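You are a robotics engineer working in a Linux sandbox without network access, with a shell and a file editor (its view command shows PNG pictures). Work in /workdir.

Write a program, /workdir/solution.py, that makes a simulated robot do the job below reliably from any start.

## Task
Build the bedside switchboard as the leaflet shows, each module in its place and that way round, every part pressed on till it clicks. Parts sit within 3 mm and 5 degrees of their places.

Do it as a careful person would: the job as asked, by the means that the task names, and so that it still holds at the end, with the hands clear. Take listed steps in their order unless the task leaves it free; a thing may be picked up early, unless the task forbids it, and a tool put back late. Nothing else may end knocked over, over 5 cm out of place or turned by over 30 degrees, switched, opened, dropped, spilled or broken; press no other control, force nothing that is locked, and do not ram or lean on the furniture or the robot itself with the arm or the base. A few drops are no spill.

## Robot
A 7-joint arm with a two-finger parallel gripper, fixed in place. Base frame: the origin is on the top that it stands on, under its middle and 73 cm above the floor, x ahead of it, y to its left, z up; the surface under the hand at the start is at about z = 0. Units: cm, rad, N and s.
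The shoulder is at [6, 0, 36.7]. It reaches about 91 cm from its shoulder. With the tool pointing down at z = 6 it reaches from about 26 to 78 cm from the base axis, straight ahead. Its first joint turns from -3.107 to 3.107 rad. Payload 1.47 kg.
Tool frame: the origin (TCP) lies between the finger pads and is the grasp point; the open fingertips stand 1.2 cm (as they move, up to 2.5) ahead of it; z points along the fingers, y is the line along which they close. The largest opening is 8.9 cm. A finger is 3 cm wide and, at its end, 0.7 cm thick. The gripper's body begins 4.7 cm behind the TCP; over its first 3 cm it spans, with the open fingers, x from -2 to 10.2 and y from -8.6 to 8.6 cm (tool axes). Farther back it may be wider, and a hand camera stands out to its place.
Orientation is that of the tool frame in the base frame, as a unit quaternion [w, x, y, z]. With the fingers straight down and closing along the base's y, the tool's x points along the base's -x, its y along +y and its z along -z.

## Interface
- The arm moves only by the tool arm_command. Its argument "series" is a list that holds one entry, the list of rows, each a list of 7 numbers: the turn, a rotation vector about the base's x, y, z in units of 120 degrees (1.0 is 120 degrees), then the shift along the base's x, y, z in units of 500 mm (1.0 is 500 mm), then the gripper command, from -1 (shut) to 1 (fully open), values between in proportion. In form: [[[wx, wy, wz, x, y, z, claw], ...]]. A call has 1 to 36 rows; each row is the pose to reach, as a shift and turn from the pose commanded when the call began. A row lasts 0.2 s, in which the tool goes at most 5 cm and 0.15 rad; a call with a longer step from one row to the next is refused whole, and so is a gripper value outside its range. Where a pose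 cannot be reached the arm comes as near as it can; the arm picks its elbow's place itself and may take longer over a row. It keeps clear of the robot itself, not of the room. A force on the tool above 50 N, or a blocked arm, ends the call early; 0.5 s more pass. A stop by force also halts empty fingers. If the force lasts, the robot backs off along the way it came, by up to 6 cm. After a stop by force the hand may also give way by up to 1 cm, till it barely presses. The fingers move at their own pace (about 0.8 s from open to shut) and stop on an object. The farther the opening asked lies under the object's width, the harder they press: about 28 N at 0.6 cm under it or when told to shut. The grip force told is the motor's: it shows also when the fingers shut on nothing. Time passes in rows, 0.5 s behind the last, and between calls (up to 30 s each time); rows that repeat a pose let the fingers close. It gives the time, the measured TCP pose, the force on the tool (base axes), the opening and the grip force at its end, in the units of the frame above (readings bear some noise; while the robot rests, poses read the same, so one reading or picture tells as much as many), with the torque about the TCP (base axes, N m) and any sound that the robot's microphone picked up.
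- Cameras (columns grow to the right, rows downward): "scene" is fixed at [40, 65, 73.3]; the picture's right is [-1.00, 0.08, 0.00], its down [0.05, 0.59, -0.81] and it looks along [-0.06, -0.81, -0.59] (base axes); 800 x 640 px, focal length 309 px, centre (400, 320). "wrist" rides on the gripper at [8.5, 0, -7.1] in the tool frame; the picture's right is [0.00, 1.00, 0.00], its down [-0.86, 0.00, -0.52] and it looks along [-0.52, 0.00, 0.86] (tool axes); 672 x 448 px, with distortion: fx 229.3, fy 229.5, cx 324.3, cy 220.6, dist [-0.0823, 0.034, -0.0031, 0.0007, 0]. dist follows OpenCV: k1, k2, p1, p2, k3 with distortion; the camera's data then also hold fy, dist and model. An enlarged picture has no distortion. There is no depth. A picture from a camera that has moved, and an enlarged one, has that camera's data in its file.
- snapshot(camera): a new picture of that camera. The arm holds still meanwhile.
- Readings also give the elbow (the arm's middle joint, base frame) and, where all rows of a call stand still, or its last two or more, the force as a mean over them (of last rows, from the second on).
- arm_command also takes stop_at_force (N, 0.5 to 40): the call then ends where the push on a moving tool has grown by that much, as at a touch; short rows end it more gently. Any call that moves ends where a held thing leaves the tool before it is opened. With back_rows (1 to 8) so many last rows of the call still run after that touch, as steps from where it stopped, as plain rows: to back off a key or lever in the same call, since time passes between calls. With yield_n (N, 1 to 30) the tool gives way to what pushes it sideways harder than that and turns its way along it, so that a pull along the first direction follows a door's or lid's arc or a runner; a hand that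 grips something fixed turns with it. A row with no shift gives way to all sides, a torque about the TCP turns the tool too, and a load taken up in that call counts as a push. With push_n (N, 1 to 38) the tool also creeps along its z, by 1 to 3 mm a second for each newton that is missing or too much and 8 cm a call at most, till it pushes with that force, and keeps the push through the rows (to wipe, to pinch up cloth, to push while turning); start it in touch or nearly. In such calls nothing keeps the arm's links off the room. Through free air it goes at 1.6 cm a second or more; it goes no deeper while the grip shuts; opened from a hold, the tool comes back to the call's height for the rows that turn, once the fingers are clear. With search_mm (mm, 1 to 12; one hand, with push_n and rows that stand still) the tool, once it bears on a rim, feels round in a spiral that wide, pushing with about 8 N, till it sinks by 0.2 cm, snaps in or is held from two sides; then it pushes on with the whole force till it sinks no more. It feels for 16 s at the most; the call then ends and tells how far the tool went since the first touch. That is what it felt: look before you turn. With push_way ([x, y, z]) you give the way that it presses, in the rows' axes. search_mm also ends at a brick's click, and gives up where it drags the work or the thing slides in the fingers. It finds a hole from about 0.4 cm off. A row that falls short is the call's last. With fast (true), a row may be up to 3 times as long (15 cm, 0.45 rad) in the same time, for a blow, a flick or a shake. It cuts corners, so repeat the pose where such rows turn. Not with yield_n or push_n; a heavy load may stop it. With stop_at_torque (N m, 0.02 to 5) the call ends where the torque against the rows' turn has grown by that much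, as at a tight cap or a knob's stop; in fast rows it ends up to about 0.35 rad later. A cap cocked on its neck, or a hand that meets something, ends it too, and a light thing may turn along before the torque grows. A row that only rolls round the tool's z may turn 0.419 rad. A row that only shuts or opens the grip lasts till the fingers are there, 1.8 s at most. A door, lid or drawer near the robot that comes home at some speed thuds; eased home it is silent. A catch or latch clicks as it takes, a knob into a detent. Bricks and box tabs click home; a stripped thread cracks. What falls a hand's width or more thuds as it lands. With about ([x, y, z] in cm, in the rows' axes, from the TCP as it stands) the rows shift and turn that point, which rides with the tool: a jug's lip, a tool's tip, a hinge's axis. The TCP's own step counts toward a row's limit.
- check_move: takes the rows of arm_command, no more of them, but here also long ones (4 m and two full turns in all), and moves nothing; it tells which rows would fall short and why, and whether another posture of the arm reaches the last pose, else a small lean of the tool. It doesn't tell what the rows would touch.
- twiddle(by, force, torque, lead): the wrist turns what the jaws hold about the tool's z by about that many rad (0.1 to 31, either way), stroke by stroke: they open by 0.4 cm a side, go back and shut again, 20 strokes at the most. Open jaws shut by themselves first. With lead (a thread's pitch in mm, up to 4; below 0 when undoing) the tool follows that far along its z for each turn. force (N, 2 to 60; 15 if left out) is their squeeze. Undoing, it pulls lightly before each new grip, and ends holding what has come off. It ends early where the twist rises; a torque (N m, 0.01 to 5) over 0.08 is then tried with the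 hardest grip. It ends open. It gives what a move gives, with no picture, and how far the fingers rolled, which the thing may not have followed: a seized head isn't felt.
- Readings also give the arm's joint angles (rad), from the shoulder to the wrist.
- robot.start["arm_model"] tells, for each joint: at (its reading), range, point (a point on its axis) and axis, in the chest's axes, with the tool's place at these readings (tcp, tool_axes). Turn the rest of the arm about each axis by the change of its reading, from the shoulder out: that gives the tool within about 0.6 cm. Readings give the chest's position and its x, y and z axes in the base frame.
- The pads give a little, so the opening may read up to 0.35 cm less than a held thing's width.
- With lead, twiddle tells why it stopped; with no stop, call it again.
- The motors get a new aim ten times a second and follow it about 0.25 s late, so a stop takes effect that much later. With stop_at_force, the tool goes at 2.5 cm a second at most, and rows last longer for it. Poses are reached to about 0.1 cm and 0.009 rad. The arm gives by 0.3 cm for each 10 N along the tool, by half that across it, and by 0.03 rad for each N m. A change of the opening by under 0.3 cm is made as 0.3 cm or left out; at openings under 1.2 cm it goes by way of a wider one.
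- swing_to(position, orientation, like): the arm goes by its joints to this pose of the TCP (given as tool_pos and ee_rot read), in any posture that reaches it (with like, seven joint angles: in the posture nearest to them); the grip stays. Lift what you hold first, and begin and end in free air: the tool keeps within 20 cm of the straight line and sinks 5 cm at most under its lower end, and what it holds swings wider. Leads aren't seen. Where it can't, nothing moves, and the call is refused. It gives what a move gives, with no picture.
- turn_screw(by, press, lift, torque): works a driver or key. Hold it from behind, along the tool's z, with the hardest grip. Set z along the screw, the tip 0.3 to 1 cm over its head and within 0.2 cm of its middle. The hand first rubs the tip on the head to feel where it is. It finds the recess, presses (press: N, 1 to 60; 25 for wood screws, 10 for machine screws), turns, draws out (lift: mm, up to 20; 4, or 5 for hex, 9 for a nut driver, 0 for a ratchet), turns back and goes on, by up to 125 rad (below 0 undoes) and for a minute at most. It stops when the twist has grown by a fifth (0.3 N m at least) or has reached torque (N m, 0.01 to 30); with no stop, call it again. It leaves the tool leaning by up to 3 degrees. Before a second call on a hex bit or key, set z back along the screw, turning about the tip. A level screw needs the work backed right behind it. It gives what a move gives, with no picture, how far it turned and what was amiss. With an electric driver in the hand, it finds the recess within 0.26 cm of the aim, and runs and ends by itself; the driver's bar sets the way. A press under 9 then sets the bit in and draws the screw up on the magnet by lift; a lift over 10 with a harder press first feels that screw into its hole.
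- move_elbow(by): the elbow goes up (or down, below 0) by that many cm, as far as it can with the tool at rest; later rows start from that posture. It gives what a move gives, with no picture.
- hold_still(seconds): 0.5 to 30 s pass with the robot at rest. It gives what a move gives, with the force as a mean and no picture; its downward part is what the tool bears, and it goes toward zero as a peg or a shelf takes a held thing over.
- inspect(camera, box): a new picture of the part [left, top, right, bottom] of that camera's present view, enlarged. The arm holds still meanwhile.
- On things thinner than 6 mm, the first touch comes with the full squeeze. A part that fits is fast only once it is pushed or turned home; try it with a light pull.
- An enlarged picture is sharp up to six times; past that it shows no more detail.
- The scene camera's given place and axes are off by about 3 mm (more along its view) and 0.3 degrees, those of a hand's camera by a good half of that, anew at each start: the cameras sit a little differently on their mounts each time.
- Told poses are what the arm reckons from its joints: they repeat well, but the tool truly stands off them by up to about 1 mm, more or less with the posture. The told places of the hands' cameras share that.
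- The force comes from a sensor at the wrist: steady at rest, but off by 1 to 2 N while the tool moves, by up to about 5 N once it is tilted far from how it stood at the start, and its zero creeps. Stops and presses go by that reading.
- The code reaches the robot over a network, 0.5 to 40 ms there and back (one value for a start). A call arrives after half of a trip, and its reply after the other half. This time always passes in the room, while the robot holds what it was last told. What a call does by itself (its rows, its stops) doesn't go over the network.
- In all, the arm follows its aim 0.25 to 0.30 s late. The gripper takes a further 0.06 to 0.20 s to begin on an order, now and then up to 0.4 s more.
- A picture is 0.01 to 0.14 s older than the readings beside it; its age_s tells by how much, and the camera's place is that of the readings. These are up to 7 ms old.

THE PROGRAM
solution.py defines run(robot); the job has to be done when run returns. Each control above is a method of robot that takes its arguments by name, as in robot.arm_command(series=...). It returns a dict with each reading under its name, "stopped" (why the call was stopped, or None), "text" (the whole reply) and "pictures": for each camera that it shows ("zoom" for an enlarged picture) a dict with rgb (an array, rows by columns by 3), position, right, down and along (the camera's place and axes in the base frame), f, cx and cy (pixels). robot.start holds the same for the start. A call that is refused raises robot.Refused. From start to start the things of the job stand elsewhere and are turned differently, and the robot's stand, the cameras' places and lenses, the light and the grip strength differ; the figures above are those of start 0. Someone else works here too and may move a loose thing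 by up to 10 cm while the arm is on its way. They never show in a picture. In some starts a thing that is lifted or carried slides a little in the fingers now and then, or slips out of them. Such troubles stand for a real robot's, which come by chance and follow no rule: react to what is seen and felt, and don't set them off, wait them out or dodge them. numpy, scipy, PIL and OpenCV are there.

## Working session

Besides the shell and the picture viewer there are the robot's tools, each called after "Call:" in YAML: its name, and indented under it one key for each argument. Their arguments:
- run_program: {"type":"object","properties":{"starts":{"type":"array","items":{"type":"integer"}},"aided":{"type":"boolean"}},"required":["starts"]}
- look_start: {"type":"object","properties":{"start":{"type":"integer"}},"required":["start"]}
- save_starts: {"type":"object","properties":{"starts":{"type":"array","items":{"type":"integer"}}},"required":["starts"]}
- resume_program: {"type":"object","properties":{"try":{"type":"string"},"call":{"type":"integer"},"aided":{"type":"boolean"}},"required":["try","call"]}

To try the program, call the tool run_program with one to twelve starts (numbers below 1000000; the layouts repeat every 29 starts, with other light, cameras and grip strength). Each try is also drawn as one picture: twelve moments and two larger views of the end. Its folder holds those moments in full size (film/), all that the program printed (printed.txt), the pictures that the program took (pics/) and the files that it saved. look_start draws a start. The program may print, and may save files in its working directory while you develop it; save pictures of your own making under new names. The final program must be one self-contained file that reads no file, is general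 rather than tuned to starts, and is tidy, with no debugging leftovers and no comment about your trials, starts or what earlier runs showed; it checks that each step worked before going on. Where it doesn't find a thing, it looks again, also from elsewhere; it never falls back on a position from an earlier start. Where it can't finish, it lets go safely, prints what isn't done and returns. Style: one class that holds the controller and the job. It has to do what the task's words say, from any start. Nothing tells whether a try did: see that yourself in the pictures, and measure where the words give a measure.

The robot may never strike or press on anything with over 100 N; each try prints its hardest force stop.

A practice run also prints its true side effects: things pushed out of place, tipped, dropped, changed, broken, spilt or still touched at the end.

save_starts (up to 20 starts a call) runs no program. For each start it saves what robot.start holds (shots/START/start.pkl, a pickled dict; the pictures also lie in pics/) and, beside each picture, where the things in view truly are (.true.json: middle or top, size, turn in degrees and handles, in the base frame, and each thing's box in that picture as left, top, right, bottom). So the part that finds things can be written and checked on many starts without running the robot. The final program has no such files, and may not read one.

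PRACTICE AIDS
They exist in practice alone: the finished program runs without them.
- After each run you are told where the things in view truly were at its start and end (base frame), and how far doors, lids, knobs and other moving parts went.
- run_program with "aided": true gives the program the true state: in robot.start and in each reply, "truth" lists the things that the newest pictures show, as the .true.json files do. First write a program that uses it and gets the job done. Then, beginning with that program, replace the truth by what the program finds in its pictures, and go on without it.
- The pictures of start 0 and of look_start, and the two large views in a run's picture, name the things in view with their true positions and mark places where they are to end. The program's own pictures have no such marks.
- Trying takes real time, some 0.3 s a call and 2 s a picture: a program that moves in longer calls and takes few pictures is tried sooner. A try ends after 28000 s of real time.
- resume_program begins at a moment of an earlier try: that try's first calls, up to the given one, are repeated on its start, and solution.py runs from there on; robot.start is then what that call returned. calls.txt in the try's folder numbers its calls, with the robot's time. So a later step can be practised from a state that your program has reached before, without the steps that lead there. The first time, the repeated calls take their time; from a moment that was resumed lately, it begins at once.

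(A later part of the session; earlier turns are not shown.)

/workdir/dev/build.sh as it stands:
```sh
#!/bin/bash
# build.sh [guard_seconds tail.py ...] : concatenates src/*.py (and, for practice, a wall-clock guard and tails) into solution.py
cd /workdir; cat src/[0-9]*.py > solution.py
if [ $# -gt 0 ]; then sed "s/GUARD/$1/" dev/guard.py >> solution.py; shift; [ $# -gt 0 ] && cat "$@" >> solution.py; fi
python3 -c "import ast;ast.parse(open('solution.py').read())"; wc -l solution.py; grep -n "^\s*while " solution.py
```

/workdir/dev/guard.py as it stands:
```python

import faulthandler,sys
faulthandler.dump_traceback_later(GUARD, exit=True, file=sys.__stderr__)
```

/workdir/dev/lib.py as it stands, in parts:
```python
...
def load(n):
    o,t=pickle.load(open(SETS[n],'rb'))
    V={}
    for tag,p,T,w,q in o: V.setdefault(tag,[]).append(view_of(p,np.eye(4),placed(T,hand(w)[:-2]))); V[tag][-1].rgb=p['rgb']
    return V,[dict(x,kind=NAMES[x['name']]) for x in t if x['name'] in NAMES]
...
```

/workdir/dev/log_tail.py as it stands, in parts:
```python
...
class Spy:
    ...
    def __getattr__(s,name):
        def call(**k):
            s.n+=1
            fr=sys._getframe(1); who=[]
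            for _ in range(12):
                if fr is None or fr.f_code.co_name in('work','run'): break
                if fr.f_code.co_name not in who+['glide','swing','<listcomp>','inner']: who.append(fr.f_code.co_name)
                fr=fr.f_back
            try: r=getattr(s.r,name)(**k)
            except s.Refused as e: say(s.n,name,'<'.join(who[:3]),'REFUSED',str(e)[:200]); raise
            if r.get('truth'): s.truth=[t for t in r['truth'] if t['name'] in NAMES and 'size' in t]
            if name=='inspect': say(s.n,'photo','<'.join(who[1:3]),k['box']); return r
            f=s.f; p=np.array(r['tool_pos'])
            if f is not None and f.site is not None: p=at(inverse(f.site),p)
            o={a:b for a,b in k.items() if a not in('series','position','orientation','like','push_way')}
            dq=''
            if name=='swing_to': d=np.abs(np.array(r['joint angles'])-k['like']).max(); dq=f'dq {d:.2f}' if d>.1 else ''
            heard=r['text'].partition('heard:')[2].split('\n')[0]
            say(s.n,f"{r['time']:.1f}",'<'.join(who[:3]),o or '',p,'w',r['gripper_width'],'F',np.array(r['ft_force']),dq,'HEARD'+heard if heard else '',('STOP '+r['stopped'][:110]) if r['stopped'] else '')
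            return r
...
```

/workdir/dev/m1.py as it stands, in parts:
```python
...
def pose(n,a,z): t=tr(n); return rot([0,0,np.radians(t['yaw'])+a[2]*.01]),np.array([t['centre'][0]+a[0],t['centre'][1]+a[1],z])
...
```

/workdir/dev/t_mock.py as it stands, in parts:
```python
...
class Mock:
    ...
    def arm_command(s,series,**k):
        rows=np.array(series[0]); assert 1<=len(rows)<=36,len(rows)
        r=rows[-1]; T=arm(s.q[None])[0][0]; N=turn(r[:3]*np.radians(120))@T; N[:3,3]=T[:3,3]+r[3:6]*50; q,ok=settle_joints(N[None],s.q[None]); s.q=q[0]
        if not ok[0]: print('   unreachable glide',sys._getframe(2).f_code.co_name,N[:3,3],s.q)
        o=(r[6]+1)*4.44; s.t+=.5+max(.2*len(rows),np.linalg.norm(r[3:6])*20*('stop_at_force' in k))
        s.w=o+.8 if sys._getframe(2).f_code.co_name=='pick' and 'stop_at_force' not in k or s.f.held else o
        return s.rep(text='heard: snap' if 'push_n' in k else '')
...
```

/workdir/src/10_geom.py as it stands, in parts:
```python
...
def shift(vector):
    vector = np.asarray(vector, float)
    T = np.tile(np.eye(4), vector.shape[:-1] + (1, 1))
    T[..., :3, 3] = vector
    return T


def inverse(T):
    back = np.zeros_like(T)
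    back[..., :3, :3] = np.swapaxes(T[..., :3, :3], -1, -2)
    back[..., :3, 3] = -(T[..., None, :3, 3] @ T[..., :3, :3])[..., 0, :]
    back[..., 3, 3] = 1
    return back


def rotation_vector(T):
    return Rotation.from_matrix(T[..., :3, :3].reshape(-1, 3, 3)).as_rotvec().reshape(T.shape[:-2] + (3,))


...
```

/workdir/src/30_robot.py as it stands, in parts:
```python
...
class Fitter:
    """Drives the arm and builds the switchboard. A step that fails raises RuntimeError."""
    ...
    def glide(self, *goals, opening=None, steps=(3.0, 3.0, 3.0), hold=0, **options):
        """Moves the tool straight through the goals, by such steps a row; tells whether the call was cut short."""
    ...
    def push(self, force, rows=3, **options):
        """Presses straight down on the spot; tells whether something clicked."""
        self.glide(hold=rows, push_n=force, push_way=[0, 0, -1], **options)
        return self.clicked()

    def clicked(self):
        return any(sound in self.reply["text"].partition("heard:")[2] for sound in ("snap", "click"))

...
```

```bash
cd /workdir; for s in 8 10; do echo "--- $s"; grep "==\|set_in\|press" runs/015_start$s/log.txt | grep -v "travel\|photo\|grip<" | sed "s/<do_step//; s/STOP stopped in row/STOP/; s/the force on the tool changed.*//; s/'stop_at_force'/saf/; s/'//g" | awk '/let_go/{getline; next} {print}' | cut -c1-130; done
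```

```text
--- 8
== step 0 grid call 44 cpu 27
58 93.7 set_in {saf: 4} [-0.15 -3.17  8.72] w 4.83 F [-0.5 -0.3  0.7]   STOP 12: 
59 94.5 set_in  [-0.16 -3.18  8.72] w 4.83 F [-0.2 -0.1  0.6]   
64 103.2 press {saf: 5} [-0.13  0.01  9.87] w 0.0 F [-0.3 -0.2  0.8]   STOP 7: 
65 105.4 push<press {push_n: 36} [-0.11  0.04  9.72] w 0.0 F [-13.2  -1.   35.8]  HEARD snap 
66 106.4 press  [-0.08 -0.03 12.35] w 0.0 F [-0.2  0.3  0. ]   
== step 1 indicator call 66 cpu 27
94 151.2 set_in {saf: 4} [-5.34  3.6  12.02] w 4.48 F [-0.5  0.   0.3]   STOP 7: 
95 155.1 push<set_in {push_n: 8, search_mm: 4} [-5.33  3.5  10.61] w 4.48 F [0.4 0.6 0.5]   STOP 3: it sank and bears again, or is
96 156.9 push<set_in {push_n: 24} [-5.33  3.56  9.94] w 4.48 F [-7.5 -2.4 24.7]  HEARD snap 
97 157.7 set_in  [-5.34  3.55  9.95] w 4.48 F [-1.1 -0.1  6.4]   
== step 2 switch call 99 cpu 28
110 175.7 set_in {saf: 4} [-3.36  3.52 12.15] w 4.48 F [-0.3 -0.1  0.5]   STOP 8: 
111 178.2 push<set_in {push_n: 8, search_mm: 4} [-3.35  3.43 11.53] w 4.48 F [0.2 0.4 0.6]   STOP 3: it sank and bears again, or i
112 186.9 push<set_in {push_n: 8, search_mm: 4} [-3.12  3.46 10.86] w 4.51 F [0.7 0.4 0.7]   STOP 3: it sank and bears again, or i
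113 188.7 push<set_in {push_n: 24} [-3.03  3.52 10.04] w 4.51 F [-4.9 -3.4 22.7]  HEARD snap 
114 189.5 set_in  [-3.04  3.51 10.05] w 4.51 F [ 0.7 -0.4  5. ]   
== step 3 switch call 116 cpu 28
173 292.6 set_in {saf: 4} [-0.71  3.55 12.01] w 4.51 F [ 0.2 -0.1  0.1]   STOP 7: 
174 296.4 push<set_in {push_n: 8, search_mm: 4} [-0.7   3.52 10.64] w 4.51 F [1.  0.2 1. ]   STOP 3: it sank and bears again, or i
175 298.1 push<set_in {push_n: 24} [-0.67  3.56  9.98] w 4.51 F [-8.8 -1.8 25. ]  HEARD snap 
176 298.9 set_in  [-0.68  3.55  9.99] w 4.51 F [-1.   1.8  5.5]   
== step 4 switch call 178 cpu 32
202 339.7 set_in {saf: 4} [ 1.58  3.5  12.02] w 4.48 F [ 0.1 -0.6  0.6]   STOP 8: 
203 343.9 push<set_in {push_n: 8, search_mm: 4} [ 1.74  3.51 10.58] w 4.48 F [0.9 0.1 1.4]   STOP 3: it sank and bears again, or i
204 345.7 push<set_in {push_n: 24} [1.75 3.57 9.92] w 4.48 F [-10.1  -2.5  26. ]  HEARD snap 
205 346.5 set_in  [1.74 3.57 9.93] w 4.48 F [-2.3 -0.8  6.2]   
== step 5 dimmer call 207 cpu 32
232 387.9 set_in {saf: 4} [ 4.    3.55 12.12] w 4.48 F [ 1.3 -0.8  0.7]   STOP 8: 
233 391.3 push<set_in {push_n: 8, search_mm: 4} [ 4.19  3.56 11.4 ] w 4.48 F [ 0.9 -0.5  0.9]   STOP 3: it sank and bears again, o
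234 396.8 push<set_in {push_n: 8, search_mm: 4} [ 4.1   3.57 10.82] w 4.48 F [0.1 0.  1.2]   STOP 3: it sank and bears again, or i
235 398.6 push<set_in {push_n: 24} [ 4.13  3.58 10.79] w 4.48 F [-9.4 -1.4 23. ]   
236 399.4 set_in  [ 4.12  3.57 10.8 ] w 4.48 F [-2.7 -0.4  6.2]   
241 405.9 press {saf: 5} [ 3.38  3.58 12.67] w 0.0 F [-0.3 -0.2  0.7]   STOP 5: 
242 408.1 push<press {push_n: 36} [ 3.46  3.76 12.44] w 0.0 F [-14.3  -0.2  35.8]   
243 409.1 press  [ 3.35  3.54 14.98] w 0.0 F [ 0.  -0.2 -0.3]   
== step 6 fan call 243 cpu 34
278 466.9 set_in {saf: 4} [ 6.15  3.54 11.38] w 4.51 F [-0.2 -0.2  0.6]   STOP 11: 
279 469.5 push<set_in {push_n: 8, search_mm: 4} [ 6.21  3.54 10.6 ] w 4.51 F [0.4 0.1 0.4]   STOP 3: it sank and bears again, or i
280 471.2 push<set_in {push_n: 24} [6.25 3.58 9.92] w 4.48 F [-10.3  -1.4  24.2]  HEARD snap 
281 472.0 set_in  [6.24 3.57 9.93] w 4.48 F [-3.5 -0.5  7.8]   
== step 7 socket call 283 cpu 35
294 490.8 set_in {saf: 4} [-4.75 -3.51 10.94] w 4.48 F [ 0.  -0.2 -0.3]   
295 492.5 push<set_in {push_n: 24} [-4.7  -3.47 10.  ] w 4.48 F [-7.5 -2.7 22.2]  HEARD snap 
296 493.3 set_in  [-4.69 -3.48 10.01] w 4.48 F [-1.3 -0.8  3.8]   
== step 8 red call 298 cpu 35
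321 535.6 set_in {saf: 4} [-0.75 -3.49 11.3 ] w 4.48 F [ 0.8  0.2 -2.4]   STOP 11: 
322 543.4 push<set_in {push_n: 8, search_mm: 4} [-0.65 -3.63 10.67] w 4.48 F [-0.2  0.9  1.4]   STOP 3: it sank and bears again, o
323 545.1 push<set_in {push_n: 24} [-0.62 -3.53  9.97] w 4.48 F [-7.5  2.5 23.6]  HEARD snap 
324 545.9 set_in  [-0.63 -3.54  9.98] w 4.48 F [-0.1  2.9  2.4]   
== step 9 switch call 326 cpu 37
349 586.7 set_in {saf: 4} [ 1.59 -3.4  12.15] w 4.48 F [ 0.2 -0.1 -0.3]   STOP 8: 
350 592.3 push<set_in {push_n: 8, search_mm: 4} [ 1.76 -3.5  10.66] w 4.48 F [1.2 0.2 0.7]   STOP 3: it sank and bears again, or i
351 594.1 push<set_in {push_n: 24} [ 1.79 -3.45 10.01] w 4.48 F [-8.7 -0.3 25.5]  HEARD snap 
352 594.9 set_in  [ 1.77 -3.46 10.02] w 4.48 F [-1.   0.1  3.8]   
== step 10 charger call 354 cpu 38
365 614.0 set_in {saf: 4} [ 4.1  -3.52 12.02] w 4.48 F [ 0.8 -0.1 -0.1]   STOP 8: 
366 617.7 push<set_in {push_n: 8, search_mm: 4} [ 4.18 -3.48 10.69] w 4.48 F [0.5 0.1 0.3]   STOP 3: it sank and bears again, or i
367 619.4 push<set_in {push_n: 24} [ 4.18 -3.43 10.53] w 4.48 F [-9.3  0.3 24.3]   
368 620.2 set_in  [ 4.18 -3.43 10.54] w 4.48 F [-1.8  0.5  5.7]   
373 627.0 press {saf: 5} [ 3.34 -3.44 11.45] w 0.0 F [ 0.  -0.1  0.6]   STOP 6: 
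374 629.2 push<press {push_n: 36} [ 3.4  -3.4  11.06] w 0.0 F [-12.8  -1.9  34.8]   
375 630.1 press  [ 3.45 -3.43 13.72] w 0.0 F [ 0.3 -0.1 -0.4]   
== step 11 blank call 375 cpu 38
386 646.4 set_in {saf: 4} [ 6.26 -3.46 12.11] w 4.48 F [ 0.7 -0.3 -0.2]   STOP 7: 
387 650.2 push<set_in {push_n: 8, search_mm: 4} [ 6.39 -3.51 10.72] w 4.48 F [0.8 0.1 0.2]   STOP 3: it sank and bears again, or i
388 652.0 push<set_in {push_n: 24} [ 6.41 -3.44 10.03] w 4.48 F [-7.4  1.9 24. ]  HEARD snap 
389 652.8 set_in  [ 6.4  -3.46 10.04] w 4.48 F [-0.4  2.2  5.9]   
== step 12 cover call 391 cpu 38
406 678.4 set_in {saf: 4} [ 0.19  0.07 11.24] w 2.37 F [0.1 0.5 0.1]   STOP 8: 
407 679.2 set_in  [ 0.19  0.07 11.24] w 2.37 F [0.2 0.2 0.3]   
412 686.4 press {saf: 5} [ 0.06  0.09 10.9 ] w 0.0 F [-0.3  0.   0.7]   STOP 7: 
413 688.6 push<press {push_n: 36} [ 0.04  0.12 10.76] w 0.0 F [-14.6  -1.1  35.9]  HEARD snap 
414 689.6 press  [-0.    0.07 13.44] w 0.0 F [-0.5  0.  -0.8]   
== step 13 knob call 414 cpu 38
425 703.9 set_in {saf: 4} [ 3.93  3.6  12.92] w 1.82 F [1.1 1.7 0.2]   STOP 4: 
426 707.1 push<set_in {push_n: 8, search_mm: 4} [ 3.83  3.59 12.29] w 1.82 F [-0.4  0.6  2.1]   STOP 3: it sank and bears again, o
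427 724.1 push<set_in {push_n: 8, search_mm: 4} [ 3.37  3.44 12.12] w 1.82 F [-0.1  1.8  9.4]   
428 740.9 push<set_in {push_n: 8, search_mm: 4} [ 3.39  3.53 12.09] w 1.82 F [-0.4 -1.8  6.1]   
429 741.7 set_in  [ 3.68  3.43 13.59] w 1.82 F [ 0.3  0.2 -0.5]   
431 743.1 set_in {saf: 4} [ 3.94  3.63 12.96] w 1.82 F [-0.2  0.3  0.6]   STOP 4: 
432 753.0 push<set_in {push_n: 8, search_mm: 5} [ 3.47  3.5  12.09] w 1.82 F [0.  0.1 0.9]   STOP 3: it sank and bears again, or i
433 770.2 push<set_in {push_n: 8, search_mm: 5} [ 3.39  3.56 12.01] w 1.82 F [-4.2 -4.4 11.2]   
434 787.0 push<set_in {push_n: 8, search_mm: 5} [ 3.35  3.06 12.06] w 1.82 F [12.5 -3.3  6. ]   
435 788.5 set_in  [ 3.02  3.08 13.22] w 1.82 F [ 0.1  0.2 -0.4]   
437 790.2 set_in {saf: 4} [ 4.03  3.55 12.86] w 1.82 F [-0.1  0.3  0.5]   STOP 5: 
438 798.1 push<set_in {push_n: 8, search_mm: 6} [ 3.78  3.52 12.08] w 1.82 F [-0.4 -0.1  1.2]   STOP 3: it sank and bears again, o
439 806.3 push<set_in {push_n: 8, search_mm: 6} [ 3.7   3.15 12.16] w 1.82 F [0.3 1.6 0.9]   STOP 3: it sank and bears again, or i
440 823.5 push<set_in {push_n: 8, search_mm: 6} [ 3.56  3.21 12.02] w 1.82 F [ 5.2 -4.9  6.6]   
441 824.4 set_in  [ 3.34  3.4  13.29] w 1.82 F [ 0.   0.  -0.5]   
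    clicked = self.set_in(kind, place, self.fetch(kind, place))
  File "solution.py", line 1498, in set_in
--- 10
== step 0 grid call 43 cpu 23
57 86.0 set_in {saf: 4} [0.02 3.25 8.81] w 4.85 F [-0.1  0.   0.6]   STOP 12: 
58 86.8 set_in  [0.02 3.25 8.81] w 4.85 F [0.1 0.1 0.6]   
63 95.1 press {saf: 5} [-0.02 -0.    9.91] w 0.0 F [ 0.  -0.3  0.9]   STOP 7: 
64 97.3 push<press {push_n: 36} [-0.01  0.03  9.74] w 0.0 F [-15.5  -1.   34.6]  HEARD snap 
65 98.2 press  [ 0.01 -0.1  12.27] w 0.0 F [ 0.1 -0.1  0.1]   
== step 1 indicator call 65 cpu 23
104 161.2 set_in {saf: 4} [-5.11  3.51 11.48] w 4.49 F [ 0.  -0.3  1.4]   STOP 11: 
105 163.9 push<set_in {push_n: 8, search_mm: 4} [-5.18  3.55 10.69] w 4.49 F [ 0.5 -0.6  1.4]   STOP 3: it sank and bears again, o
106 165.7 push<set_in {push_n: 24} [-5.17  3.56 10.02] w 4.49 F [-12.   -1.2  25. ]  HEARD snap 
107 166.5 set_in  [-5.17  3.56 10.02] w 4.49 F [-4.7 -0.7  9.9]   
== step 2 switch call 109 cpu 25
153 243.3 set_in {saf: 4} [-2.92  3.52 11.55] w 4.49 F [-0.1 -0.3  1.2]   STOP 11: 
154 246.1 push<set_in {push_n: 8, search_mm: 4} [-2.89  3.46 10.75] w 4.49 F [ 0.6 -0.4  0.9]   STOP 3: it sank and bears again, o
155 247.9 push<set_in {push_n: 24} [-2.91  3.55 10.01] w 4.49 F [-10.1  -2.2  24.9]  HEARD snap 
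156 248.7 set_in  [-2.91  3.55 10.02] w 4.49 F [-1.3 -1.6  7.5]   
== step 3 switch call 158 cpu 27
181 290.3 set_in {saf: 4} [-0.64  3.55 11.66] w 4.49 F [-0.4  0.   1.3]   STOP 10: 
182 292.9 push<set_in {push_n: 8, search_mm: 4} [-0.62  3.56 10.89] w 4.49 F [0.3 0.3 1.1]   STOP 3: it sank and bears again, or i
183 294.7 push<set_in {push_n: 24} [-0.61  3.57 10.19] w 4.49 F [-11.4  -0.1  24.3]  HEARD snap 
184 295.4 set_in  [-0.61  3.57 10.19] w 4.49 F [-3.7  0.1  8.4]   
== step 4 switch call 186 cpu 28
209 335.8 set_in {saf: 4} [ 1.62  3.49 11.97] w 4.49 F [-0.1 -0.3  0.2]   STOP 8: 
210 354.3 push<set_in {push_n: 8, search_mm: 4} [ 1.6   3.61 10.53] w 4.52 F [-2.5  7.9  8. ]   
211 356.1 push<set_in {push_n: 24} [1.6  3.64 9.96] w 4.52 F [-10.5   8.7  24.5]  HEARD snap 
212 356.9 set_in  [1.6  3.64 9.96] w 4.52 F [-3.5  8.6  8.5]   
== step 5 dimmer call 214 cpu 29
248 416.3 set_in {saf: 4} [ 3.95  3.53 12.05] w 4.49 F [-0.2 -0.4  1.2]   STOP 8: 
249 420.8 push<set_in {push_n: 8, search_mm: 4} [ 3.97  3.59 10.68] w 4.49 F [0.4 0.  1.3]   STOP 3: it sank and bears again, or i
250 422.6 push<set_in {push_n: 24} [3.97 3.63 9.98] w 4.49 F [-10.7   0.7  25.8]  HEARD snap 
251 423.3 set_in  [3.96 3.63 9.99] w 4.49 F [-2.4  0.2  6.5]   
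== step 6 fan call 253 cpu 30
277 466.5 set_in {saf: 4} [ 6.25  3.51 12.03] w 4.49 F [-0.3 -0.8  0.6]   STOP 8: 
278 470.3 push<set_in {push_n: 8, search_mm: 4} [ 6.29  3.58 10.66] w 4.49 F [-0.1 -0.3  1. ]   STOP 3: it sank and bears again, o
279 472.1 push<set_in {push_n: 24} [6.29 3.62 9.98] w 4.49 F [-9.  -1.1 25.1]  HEARD snap 
280 472.8 set_in  [6.28 3.61 9.99] w 4.49 F [-0.6 -1.7  5.8]   
== step 7 socket call 282 cpu 32
293 493.6 set_in {saf: 4} [-4.48 -3.4  12.05] w 4.49 F [-0.2 -0.1  0.2]   STOP 7: 
294 511.7 push<set_in {push_n: 8, search_mm: 4} [-4.47 -3.39 10.14] w 4.52 F [-2.   7.5  8.2]   
295 513.5 push<set_in {push_n: 24} [-4.48 -3.4  10.02] w 4.52 F [-9.3  6.5 25. ]  HEARD snap 
296 514.3 set_in  [-4.48 -3.4  10.02] w 4.52 F [-0.6  7.9  5.9]   
== step 8 red call 298 cpu 32
333 576.6 set_in {saf: 4} [-0.78 -3.47 12.06] w 4.52 F [-0.2  0.   0.9]   STOP 8: 
334 580.9 push<set_in {push_n: 8, search_mm: 4} [-0.73 -3.42 10.72] w 4.52 F [0.  0.2 1.1]   STOP 3: it sank and bears again, or i
335 582.6 push<set_in {push_n: 24} [-0.73 -3.35 10.01] w 4.52 F [-10.3  -1.5  25.5]  HEARD snap 
336 583.4 set_in  [-0.73 -3.36 10.02] w 4.52 F [-1.8 -0.3  5.8]   
== step 9 switch call 338 cpu 34
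361 622.4 set_in {saf: 4} [ 1.56 -3.5  12.08] w 4.49 F [-0.8 -0.3  0.1]   STOP 8: 
362 626.3 push<set_in {push_n: 8, search_mm: 4} [ 1.68 -3.42 10.67] w 4.49 F [-0.1 -0.2  1.2]   STOP 3: it sank and bears again, o
363 628.1 push<set_in {push_n: 24} [ 1.63 -3.36  9.99] w 4.49 F [-10.2  -0.6  26.1]  HEARD snap 
364 628.9 set_in  [ 1.63 -3.37 10.  ] w 4.49 F [-0.5  0.8  5.2]   
== step 10 charger call 366 cpu 34
== step 10 charger call 398 cpu 36
441 750.8 set_in {saf: 4} [ 3.82 -3.49 12.05] w 4.49 F [-0.2 -0.3  0.8]   STOP 8: 
442 755.3 push<set_in {push_n: 8, search_mm: 4} [ 3.87 -3.41 10.67] w 4.49 F [0.2 0.  1.1]   STOP 3: it sank and bears again, or i
443 757.1 push<set_in {push_n: 24} [ 3.86 -3.37  9.98] w 4.49 F [-8.9 -0.7 24.4]  HEARD snap 
444 757.9 set_in  [ 3.86 -3.37  9.99] w 4.49 F [-1.8 -0.3  6.1]   
== step 11 blank call 446 cpu 39
== step 11 blank call 455 cpu 40
496 836.3 set_in {saf: 4} [ 6.29 -3.42 11.43] w 4.52 F [0.2 0.4 1. ]   STOP 11: 
497 838.9 push<set_in {push_n: 8, search_mm: 4} [ 6.3  -3.42 10.64] w 4.52 F [0.4 0.3 1. ]   STOP 3: it sank and bears again, or i
498 840.7 push<set_in {push_n: 24} [ 6.27 -3.35  9.99] w 4.52 F [-9.3  0.2 25.7]  HEARD snap 
499 841.5 set_in  [ 6.27 -3.36 10.01] w 4.52 F [-0.7  0.6  4.1]   
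== step 12 cover call 501 cpu 43
== step 12 cover call 512 cpu 43
535 895.4 set_in {saf: 4} [-0.46  0.15 11.44] w 2.36 F [-0.9 -0.4  1. ]   STOP 8: 
536 896.2 set_in  [-0.46  0.15 11.45] w 2.36 F [-0.6 -0.3  0.9]   
541 903.8 press {saf: 5} [-0.11  0.17 10.9 ] w 0.0 F [-0.7 -0.3  1.6]   STOP 7: 
542 906.0 push<press {push_n: 36} [-0.07  0.19 10.76] w 0.0 F [-15.6  -2.4  34.2]  HEARD snap 
543 907.0 press  [-0.02  0.08 13.29] w 0.0 F [-0.7 -0.2  0.5]   
== step 13 knob call 543 cpu 45
554 922.0 set_in {saf: 4} [ 3.45  3.6  11.61] w 1.84 F [ 2.4 -0.9  1.4]   
555 923.7 push<set_in {push_n: 24} [ 3.37  3.66 11.22] w 1.84 F [-6.8  1.  22.7]  HEARD snap 
556 924.5 set_in  [ 3.38  3.65 11.23] w 1.84 F [-1.4 -0.5  9.5]   
== step 14 knob call 558 cpu 45
569 941.9 set_in {saf: 4} [ 5.37  3.62 11.5 ] w 1.84 F [0.4 0.4 0.6]   
570 943.7 push<set_in {push_n: 24} [ 5.29  3.64 11.04] w 1.84 F [-9.7  2.5 25.2]  HEARD snap 
571 944.4 set_in  [ 5.3   3.63 11.05] w 1.84 F [-0.9  1.6  5.8]   
```

```bash
cd /workdir; grep "stock\|missing" runs/015_start4/log.txt | head -17; sed -n '/== step 3/,$p' runs/015_start4/log.txt | grep -v "stock\|views_of\|look<" | cut -c1-150 | head -60; sed -n '/the dimmer slipped/,/not to be found/p' runs/015_start0/log.txt | grep "stock\|missing\|confirm" | head -14
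```

```text
   stock grid [-31.02 -11.07   2.27] up 1.00 m 0.80
   stock cover [27.   -2.42  2.39] up 1.00 m 0.85
   stock fan [-20.13  12.9    2.77] up 0.04 m 0.66
   stock switch [-30.98  11.14   2.77] up 0.04 m 0.55
   stock charger [-26.47  16.34   2.77] up 0.04 m 0.71
   stock red [34.97  9.88  2.77] up 0.04 m 0.78
   stock indicator [-43.03   6.7    1.91] up 0.08 m 0.75
   stock switch [14.02 12.84  2.77] up 0.04 m 0.67
   stock blank [-13.41   3.24   2.77] up 0.04 m 0.71
   stock dimmer [ 7.39 12.37  2.77] up 0.04 m 0.70
   stock switch [43.9   1.37  1.65] up -1.00 m 0.68
   stock socket [21.46 13.6   3.35] up 1.00 m 0.75
   stock knob [ -0.21 -12.57   2.45] up 1.00 m 0.73
   stock knob [-14.23 -12.32   2.45] up 1.00 m 0.71
   stock switch [ 28.85 -11.62   3.35] up -1.00 m 0.51
   missing []
   stock cover [26.98 -2.42  2.39] up 1.00 m 0.82
== step 3 switch call 135 cpu 27
136 218.2 grip<pick<rearrange  [-2.73  3.5  12.74] w 5.0 F [ 0.3 -0.1  0.3]   
137 220.1 travel<pick<rearrange  [ 4.5   9.25 17.49] w 5.0 F [ 0.  -0.4  0.4] dq 0.24  
138 221.6 travel<pick<rearrange  [12.99 13.07 10.17] w 5.0 F [ 0.3 -0.5  0.3]   
139 photo pick<rearrange [260, 154, 386, 286]
   confirm switch [13.92 12.76  2.77] up 0.04 m 0.87 moved [ 0.02  0.13 -0.  ] True err [ 0.01  0.19 -0.02] tilt 87/87 yaw -72/108.0
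140 225.0 pick<rearrange<fetch {'stop_at_force': 6} [13.7  12.96  5.16] w 5.0 F [ 0.  -0.5  0.8]   
141 226.6 pick<rearrange<fetch  [13.7  12.98  5.16] w 3.6 F [ 0.1 -0.5  0.7]   
142 228.2 withdraw<pick<rearrange  [13.68 12.94  9.69] w 3.6 F [ 0.2 -0.4  0.1]   
143 230.3 travel<put<rearrange  [-7.97 10.53 16.01] w 3.6 F [ 0.2 -0.5 -0.2]   
144 231.8 travel<put<rearrange  [-27.34  -6.54  10.11] w 3.6 F [ 0.  -0.1  0.2]   
145 235.3 put<rearrange<fetch {'stop_at_force': 3} [-26.7   -6.22   5.19] w 3.6 F [-0.3 -0.3  0.8]   STOP stopped in row 11: the force on the tool cha
146 237.2 let_go<put<rearrange  [-26.8   -6.3    5.17] w 4.79 F [ 0.  -0.2  0.6]   
147 238.6 withdraw<put<rearrange  [-27.45  -6.48  10.23] w 4.79 F [-0.2 -0.3  0.3]   
148 240.0 grip<pick<rearrange  [-27.46  -6.48  10.24] w 5.39 F [-0.1 -0.3  0.1]   
149 242.3 travel<pick<rearrange  [-0.85  7.1  15.08] w 5.39 F [ 0.  -0.2  0.4] dq 0.11  
150 245.5 travel<pick<rearrange  [39.84  3.3  18.44] w 5.39 F [ 0.3 -0.4  0.4]   
151 247.2 travel<pick<rearrange  [38.41  0.21  7.33] w 5.39 F [-0.8  0.3 -0.5]   
152 photo pick<rearrange [258, 158, 388, 257]
   confirm switch [44.01  1.4   1.65] up -1.00 m 0.68 moved [-0.05 -0.1   0.  ] True err [ 0.03  0.02 -0.27] tilt 180/180 yaw 56/-124.0
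153 249.8 pick<rearrange<fetch {'stop_at_force': 6} [42.07  1.05  3.94] w 5.39 F [-0.3  0.2  0. ]   
154 251.5 pick<rearrange<fetch  [42.07  1.05  3.96] w 3.99 F [0.  0.2 0.2]   
155 252.9 withdraw<pick<rearrange  [42.02  1.11  8.43] w 3.99 F [-0.3  0.1  0. ]   
156 254.9 travel<put<rearrange  [43.32  3.4  19.35] w 3.99 F [-0.6 -0.7 -0.1]   
157 swing_to travel<put<rearrange REFUSED it found no way there; nothing moved
158 256.9 travel<put<rearrange  [26.24 15.99 15.44] w 3.99 F [-0.3 -0.1  0.5]   
159 258.2 travel<put<rearrange  [ 5.35 15.97 15.41] w 3.99 F [-0.3 -0.1 -0.2]   
160 260.9 travel<put<rearrange  [-11.65  -8.37  20.55] w 3.99 F [ 0.3 -1.  -0.1]   
161 262.5 travel<put<rearrange  [-21.1  -26.04   6.64] w 3.99 F [ 0.5 -1.2  0. ]   
162 266.1 put<rearrange<fetch {'stop_at_force': 3} [-20.13 -29.35   3.14] w 3.99 F [ 0.7 -0.8  0.4]   STOP stopped in row 11: the force on the tool ch
163 267.2 let_go<put<rearrange  [-20.18 -29.31   3.09] w 5.21 F [ 0.1 -1.   0.1]   
164 269.4 withdraw<put<rearrange  [-21.05 -25.95   6.75] w 5.21 F [ 0.4 -1.3  0.2]   
!!  the switch can't be reached
== step 3 switch call 164 cpu 32
   confirm cover [26.98 -2.42  2.39] up 1.00 m 0.82 moved [0.01 0.02 0.  ] True err [ 0.01  0.05 -0.11] tilt 0/0 yaw -135/-135.0
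   confirm switch [ 28.87 -11.62   3.35] up -1.00 m 0.46 moved [-0.01 -0.02 -0.  ] True err [-33.62 -12.08  -3.68] tilt 180/0 yaw 134/45.0
   missing []
!!  the switch can't be reached
== step 3 switch call 173 cpu 34
   confirm cover [26.99 -2.42  2.39] up 1.00 m 0.80 moved [-0.01 -0.01  0.  ] True err [-0.    0.04 -0.11] tilt 0/0 yaw -135/-135.0
   confirm switch [ 28.87 -11.62   3.6 ] up -1.00 m 0.44 moved [0. 0. 0.] False err [-33.62 -12.08  -3.42] tilt 180/0 yaw 134/45.0
   missing []
182 296.0 grip<pick<rearrange  [22.05 -1.54 19.25] w 5.88 F [ 0.  -0.7 -0.1]   
183 297.8 travel<pick<rearrange  [ 2.07 14.27  8.87] w 5.88 F [-0.2 -0.6 -0.1]   
184 photo pick<rearrange [256, 137, 391, 249]
   confirm switch [ 7.37 12.3   2.77] up 0.04 m 0.88 moved [-0.03  0.06 -0.  ] True err [-10.19  -8.5   -0.72] tilt 87/0 yaw 25/-135.0
185 300.6 pick<rearrange<fetch {'stop_at_force': 6} [ 4.78 13.24  4.82] w 5.88 F [ 0.3 -0.5  0.3]   
186 302.4 pick<rearrange<fetch  [ 4.76 13.24  4.83] w 4.48 F [ 0.3 -0.7  0.2]   
187 303.8 withdraw<pick<rearrange  [ 4.79 13.18  9.38] w 3.67 F [ 0.1 -0.4  0. ]   STOP stopped in row 4: the held thing left the tool; the commanded 
!!  the switch slipped out of the fingers
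188 304.9   [ 4.8  13.18 17.37] w 3.67 F [ 0.1  0.  -0.3]   
   confirm socket [13.28 11.46  3.35] up 1.00 m 0.83 moved [ 0.    0.03 -0.  ] True err [ 0.04  0.03 -0.05] tilt 0/0 yaw 54/54.0
   confirm blank [-12.04  13.51   3.35] up 1.00 m 0.77 moved [ 0.03  0.01 -0.  ] True err [ 0.06  0.02 -0.05] tilt 0/0 yaw -135/-135.0
   stock cover [27.01 -2.57  2.46] up 1.00 m 0.95
   stock red [35.15 19.48  2.09] up -0.19 m 0.78
   stock fan [-17.07  10.45   2.77] up 0.04 m 0.78
   stock charger [-23.29   8.56   2.77] up 0.04 m 0.88
   stock socket [13.28 11.46  3.35] up 1.00 m 0.83
   stock knob [ -0.53 -10.83   2.45] up 1.00 m 0.77
   stock knob [  8.28 -12.74   2.45] up 1.00 m 0.83
   stock blank [-12.04  13.51   3.35] up 1.00 m 0.77
   stock switch [-11.58 -19.56   1.07] up 0.04 m 0.79
   missing ['dimmer']
   confirm cover [26.99 -2.58  2.46] up 1.00 m 0.94 moved [ 0.01  0.01 -0.  ] True err [ 0.01  0.03 -0.04] tilt 0/0 yaw -135/-135.0
   confirm red [35.14 19.5   2.09] up -0.19 m 0.77 moved [ 0.02 -0.04 -0.  ] True err [-0.08 -0.   -0.04] tilt 101/102 yaw 126/-51.0
```

```bash
cd /workdir; rm -f /tmp/*.jpg; python3 - <<'EOF'
import cv2,numpy as np
fs=['015_start0/pics/118','015_start0/pics/158','015_start0/pics/243','015_start8/pics/231','015_start8/pics/424','015_start10/pics/292']
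ims=[cv2.resize(cv2.imread(f'runs/{f}_zoom.png'),(520,400)) for f in fs]
cv2.imwrite('/tmp/a.jpg',np.vstack([np.hstack(ims[:3]),np.hstack(ims[3:])]))
print(cv2.imread(f'runs/{fs[0]}_zoom.png').shape)
EOF
```

```text
[ WARN:0@0.010] global loadsave.cpp:275 findDecoder imread_('runs/015_start0/pics/118_zoom.png'): can't open/read file: check file path/integrity
Traceback (most recent call last):
  File "<stdin>", line 3, in <module>
cv2.error: OpenCV(4.12.0) /io/opencv/modules/imgproc/src/resize.cpp:4208: error: (-215:Assertion failed) !ssize.empty() in function 'resize'
```

View /tmp/a.jpg

```text
The path /tmp/a.jpg does not exist. Please provide a valid path.
```

```bash
cd /workdir; ls runs/015_start0/pics | tr '\n' ' '; du -sh runs/015_start0; ls runs/015_start0; grep -n "inspect" runs/015_start0/calls.txt | wc -l
```

```text
000_scene.json 000_scene.png 000_wrist.json 000_wrist.png 003_zoom.json 003_zoom.png 005_zoom.json 005_zoom.png 006_zoom.json 006_zoom.png 009_zoom.json 009_zoom.png 010_zoom.json 010_zoom.png 012_zoom.json 012_zoom.png 013_zoom.json 013_zoom.png 016_zoom.json 016_zoom.png 017_zoom.json 017_zoom.png 019_zoom.json 019_zoom.png 020_zoom.json 020_zoom.png 022_zoom.json 022_zoom.png 023_zoom.json 023_zoom.png 026_zoom.json 026_zoom.png 027_zoom.json 027_zoom.png 029_zoom.json 029_zoom.png 030_zoom.json 030_zoom.png 032_zoom.json 032_zoom.png 033_zoom.json 033_zoom.png 036_zoom.json 036_zoom.png 037_zoom.json 037_zoom.png 039_zoom.json 039_zoom.png 040_zoom.json 040_zoom.png 042_zoom.json 042_zoom.png 043_zoom.json 043_zoom.png 047_zoom.json 047_zoom.png 050_zoom.json 050_zoom.png 053_zoom.json 053_zoom.png 061_zoom.json 061_zoom.png 076_zoom.json 076_zoom.png 078_zoom.json 078_zoom.png 082_zoom.json 082_zoom.png 097_zoom.json 097_zoom.png 110_zoom.json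 110_zoom.png 117_zoom.json 117_zoom.png 120_zoom.json 120_zoom.png 122_zoom.json 122_zoom.png 124_zoom.json 124_zoom.png 126_zoom.json 126_zoom.png 129_zoom.json 129_zoom.png 132_zoom.json 132_zoom.png 139_zoom.json 139_zoom.png 151_zoom.json 151_zoom.png 165_zoom.json 165_zoom.png 178_zoom.json 178_zoom.png 185_zoom.json 185_zoom.png 202_zoom.json 202_zoom.png 215_zoom.json 215_zoom.png 228_zoom.json 228_zoom.png 241_zoom.json 241_zoom.png 248_zoom.json 248_zoom.png 259_zoom.json 259_zoom.png 272_zoom.json 272_zoom.png 278_zoom.json 278_zoom.png 289_zoom.json 289_zoom.png 302_zoom.json 302_zoom.png 309_zoom.json 309_zoom.png 311_zoom.json 311_zoom.png 313_zoom.json 313_zoom.png 315_zoom.json 315_zoom.png 318_zoom.json 318_zoom.png 319_zoom.json 319_zoom.png 321_zoom.json 321_zoom.png 322_zoom.json 322_zoom.png 324_zoom.json 324_zoom.png 325_zoom.json 325_zoom.png 327_zoom.json 327_zoom.png 328_zoom.json 328_zoom.png 331_zoom.json 331_zoom.png 332_zoom.json 332_zoom.png 334_zoom.json 334_zoom.png 335_zoom.json 335_zoom.png 337_zoom.json 337_zoom.png 338_zoom.json 338_zoom.png 340_zoom.json 340_zoom.png 341_zoom.json 341_zoom.png 343_zoom.json 343_zoom.png 344_zoom.json 344_zoom.png 346_zoom.json 346_zoom.png 347_zoom.json 347_zoom.png 350_zoom.json 350_zoom.png 351_zoom.json 351_zoom.png 354_zoom.json 354_zoom.png 355_zoom.json 355_zoom.png 360_zoom.json 360_zoom.png 361_zoom.json 361_zoom.png 363_zoom.json 363_zoom.png 364_zoom.json 364_zoom.png 366_zoom.json 366_zoom.png 367_zoom.json 367_zoom.png 370_zoom.json 370_zoom.png 371_zoom.json 371_zoom.png 373_zoom.json 373_zoom.png 374_zoom.json 374_zoom.png 376_zoom.json 376_zoom.png 377_zoom.json 377_zoom.png 379_zoom.json 379_zoom.png 380_zoom.json 380_zoom.png 382_zoom.json 382_zoom.png 383_zoom.json 383_zoom.png 386_zoom.json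 386_zoom.png 387_zoom.json 387_zoom.png 389_zoom.json 389_zoom.png 390_zoom.json 390_zoom.png 392_zoom.json 392_zoom.png 393_zoom.json 393_zoom.png 395_zoom.json 395_zoom.png 396_zoom.json 396_zoom.png 59M	runs/015_start0
calls.txt
film
film.png
log.txt
pics
printed.txt
solution.py
state124.pkl
state169.pkl
state221.pkl
state249.pkl
state270.pkl
state316.pkl
state39.pkl
state62.pkl
state96.pkl
108
```

```bash
cd /workdir; sed -n '50,64p;155,160p' runs/015_start0/calls.txt; tail -2 runs/015_start0/calls.txt; grep "^[0-9]* photo" runs/015_start0/log.txt | cut -d' ' -f1 | tr '\n' ' '; cat runs/015_start0/pics/053_zoom.json | head -c 900
```

```text
50 69.9 s arm_command
51 71.2 s swing_to
52 72.3 s swing_to
53 72.3 s inspect
54 75.9 s arm_command
55 76.7 s arm_command
56 77.9 s arm_command
57 78.8 s arm_command
58 80.2 s arm_command
59 82.8 s swing_to
60 85.3 s arm_command
61 87.5 s arm_command
62 88.5 s arm_command
63 90.0 s arm_command
64 91.1 s swing_to
155 246.1 s arm_command
156 248.2 s swing_to
157 249.5 s swing_to
158 249.5 s inspect
159 252.6 s arm_command
160 270.0 s arm_command
356 538.4 s inspect
357 547.4 s arm_command
3 5 6 8 9 11 12 14 15 17 18 20 21 23 24 26 27 29 30 32 33 35 36 38 39 42 44 47 53 65 67 70 82 93 99 101 103 105 107 109 112 118 128 140 152 158 173 185 197 209 215 225 237 243 253 265 272 274 276 278 280 281 283 284 286 287 289 290 293 294 296 297 299 300 302 303 305 306 308 309 311 312 315 316 321 322 324 325 327 328 330 331 333 334 336 337 339 340 342 343 346 347 349 350 352 353 355 356 {"position": [48.48, 26.11, 16.43], "right": [0.4073, 0.9133, -0.0026], "down": [0.7825, -0.3475, 0.5166], "along": [0.4709, -0.2125, -0.8562], "f": 231.0, "cx": 333.4, "cy": 296.8, "age_s": 0.054}
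```

```bash
cd /workdir; cat >> dev/lib.py <<'EOF'

import json,os
def pics_of(run):
    calls=[int(l.split()[0]) for l in open(f'/workdir/runs/{run}/calls.txt') if l.split()[-1]=='inspect']
    return dict(zip(calls,sorted(glob.glob(f'/workdir/runs/{run}/pics/*_zoom.png'))))
def pic(run,call):
    f=pics_of(run)[call]; p=json.load(open(f[:-3]+'json')); p['rgb']=cv2.imread(f)[:,:,::-1].copy(); return p
def state(run,call):
    n=max(k for k in [int(f.split('state')[-1][:-4]) for f in glob.glob(f'/workdir/runs/{run}/state*.pkl')] if k<=call)
    return SimpleNamespace(**pickle.load(open(f'/workdir/runs/{run}/state{n}.pkl','rb')))
EOF
cd dev; python3 - <<'EOF'
from lib import *
fs=[('015_start0',118),('015_start0',158),('015_start0',243),('015_start8',231),('015_start8',424),('015_start10',292)]
ims=[cv2.resize(pic(*f)['rgb'][:,:,::-1],(560,430)) for f in fs]
cv2.imwrite('/tmp/a.jpg',np.vstack([np.hstack(ims[:3]),np.hstack(ims[3:])]))
print(pic(*fs[0])['rgb'].shape,pic(*fs[0])['f'])
EOF
```

```text
Traceback (most recent call last):
  File "<stdin>", line 3, in <module>
  File "/workdir/dev/lib.py", line 35, in pic
    f=pics_of(run)[call]; p=json.load(open(f[:-3]+'json')); p['rgb']=cv2.imread(f)[:,:,::-1].copy(); return p
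      ~~~~~~~~~~~~^^^^^^
KeyError: 231
```

View /tmp/a.jpg

```text
The path /tmp/a.jpg does not exist. Please provide a valid path.
```

```bash
cd /workdir; for s in 0 4 8 10; do echo $s $(grep -c inspect runs/015_start$s/calls.txt) $(ls runs/015_start$s/pics/*_zoom.png | wc -l) $(grep -c REFUSED runs/015_start$s/log.txt) $(wc -l < runs/015_start$s/calls.txt) $(grep "^[0-9]" runs/015_start$s/log.txt | tail -1 | cut -d' ' -f1); done; grep REFUSED runs/015_start*/log.txt | cut -c1-150
```

```text
0 108 108 0 357 357
4 49 49 1 187 188
8 72 72 3 439 442
10 97 97 0 574 574
runs/015_start4/log.txt:157 swing_to travel<put<rearrange REFUSED it found no way there; nothing moved
runs/015_start8/log.txt:186 swing_to travel<put<rearrange REFUSED it found no way there; nothing moved
runs/015_start8/log.txt:215 swing_to travel<put<rearrange REFUSED it found no way there; nothing moved
runs/015_start8/log.txt:262 swing_to travel<put<rearrange REFUSED it found no way there; nothing moved
```

```bash
cd /workdir; sed -i "s/except s.Refused as e: say(s.n,name/except s.Refused as e: s.n-=1; say('  ',name/" dev/log_tail.py
sed -i "s|calls=\[int(l.split()\[0\]) for l in open(f'/workdir/runs/{run}/calls.txt') if l.split()\[-1\]=='inspect'\]|calls=[int(l.split()[0]) for l in open(f'/workdir/runs/{run}/log.txt') if l.split()[1:2]==['photo']]|" dev/lib.py
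cd dev; python3 - <<'EOF'
from lib import *
fs=[('015_start0',118),('015_start0',158),('015_start0',243),('015_start8',231),('015_start8',424),('015_start10',292)]
ims=[cv2.resize(pic(*f)['rgb'][:,:,::-1],(560,430)) for f in fs]
cv2.imwrite('/tmp/a.jpg',np.vstack([np.hstack(ims[:3]),np.hstack(ims[3:])]))
print(pic(*fs[0])['rgb'].shape,pic(*fs[0])['f'])
EOF
```

```text
(448, 672, 3) 975.0
```

View /tmp/a.jpg

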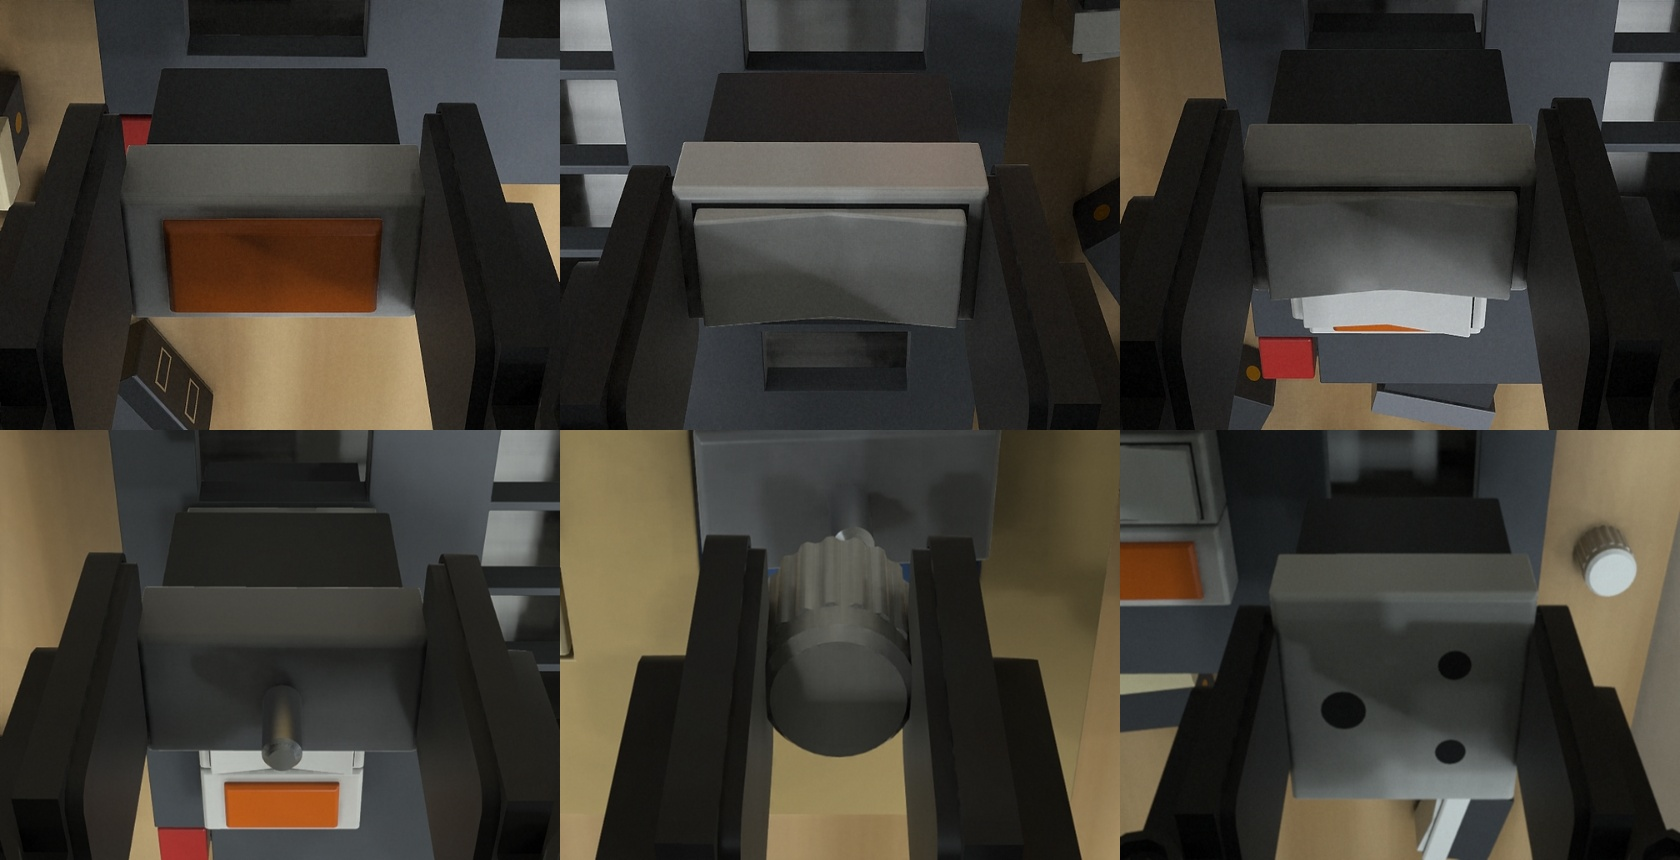

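```bash
cd /workdir; cat > dev/x_press.py <<'EOF'


np.set_printoptions(suppress=True, precision=2, linewidth=200)
def run(robot):
    robot.start.setdefault('pictures',{}).setdefault('wrist',None)
    f=Fitter(robot); f.opening=0; P=f.pose.copy()
    def show(t): print(t,round(f.reply['time'],1),(f.pose-P)[:3,3],rotation_vector(f.pose@inverse(P))*57,'F',f.reply['ft_force'],'T',f.reply['wrist_torque'],f.clicked(),(f.reply['stopped'] or '')[:60])
    def reset(): f.glide(shift(.8*Z)@P); f.glide(P,steps=[.25],stop_at_force=4)
    for name,o in (('y1',dict(yield_n=1)),('y3',dict(yield_n=3)),('plain',{})):
        try:
            for F in (15,25,36): f.push(F,5,**o); show(f'{name} {F}')
            f.push(36,12,**o); show(name+' long')
        except RuntimeError as e: print(e)
        if name=='plain':
            for k in range(3):
                Fx=np.array(f.reply['ft_force'])*[1,1,0]
                f.glide(shift(0.012*Fx)@f.pose,hold=4,push_n=36,push_way=[0,0,-1]); show('comp')
        reset()
    for tilt in (0.15,0.3):
        f.glide(hold=6,push_n=30,push_way=[-tilt,0,-1]); show(f'way {tilt}'); reset()
EOF
dev/build.sh 900 dev/x_press.py; grep -n "press" runs/015_start8/log.txt | head -5 | cut -c1-100
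```

```text
1580 solution.py
84:62 98.0 grip<press<do_step  [-0.18 -3.23 11.7 ] w 0.0 F [-0.2  0.1  0. ]   
85:63 100.5 travel<hover<press  [ 0.06  0.02 12.78] w 0.0 F [ 0.   0.3 -0.1]   
86:64 103.2 press<do_step {'stop_at_force': 5} [-0.13  0.01  9.87] w 0.0 F [-0.3 -0.2  0.8]   STOP s
87:65 105.4 push<press<do_step {'push_n': 36} [-0.11  0.04  9.72] w 0.0 F [-13.2  -1.   35.8]  HEARD
88:66 106.4 press<do_step  [-0.08 -0.03 12.35] w 0.0 F [-0.2  0.3  0. ]   
```

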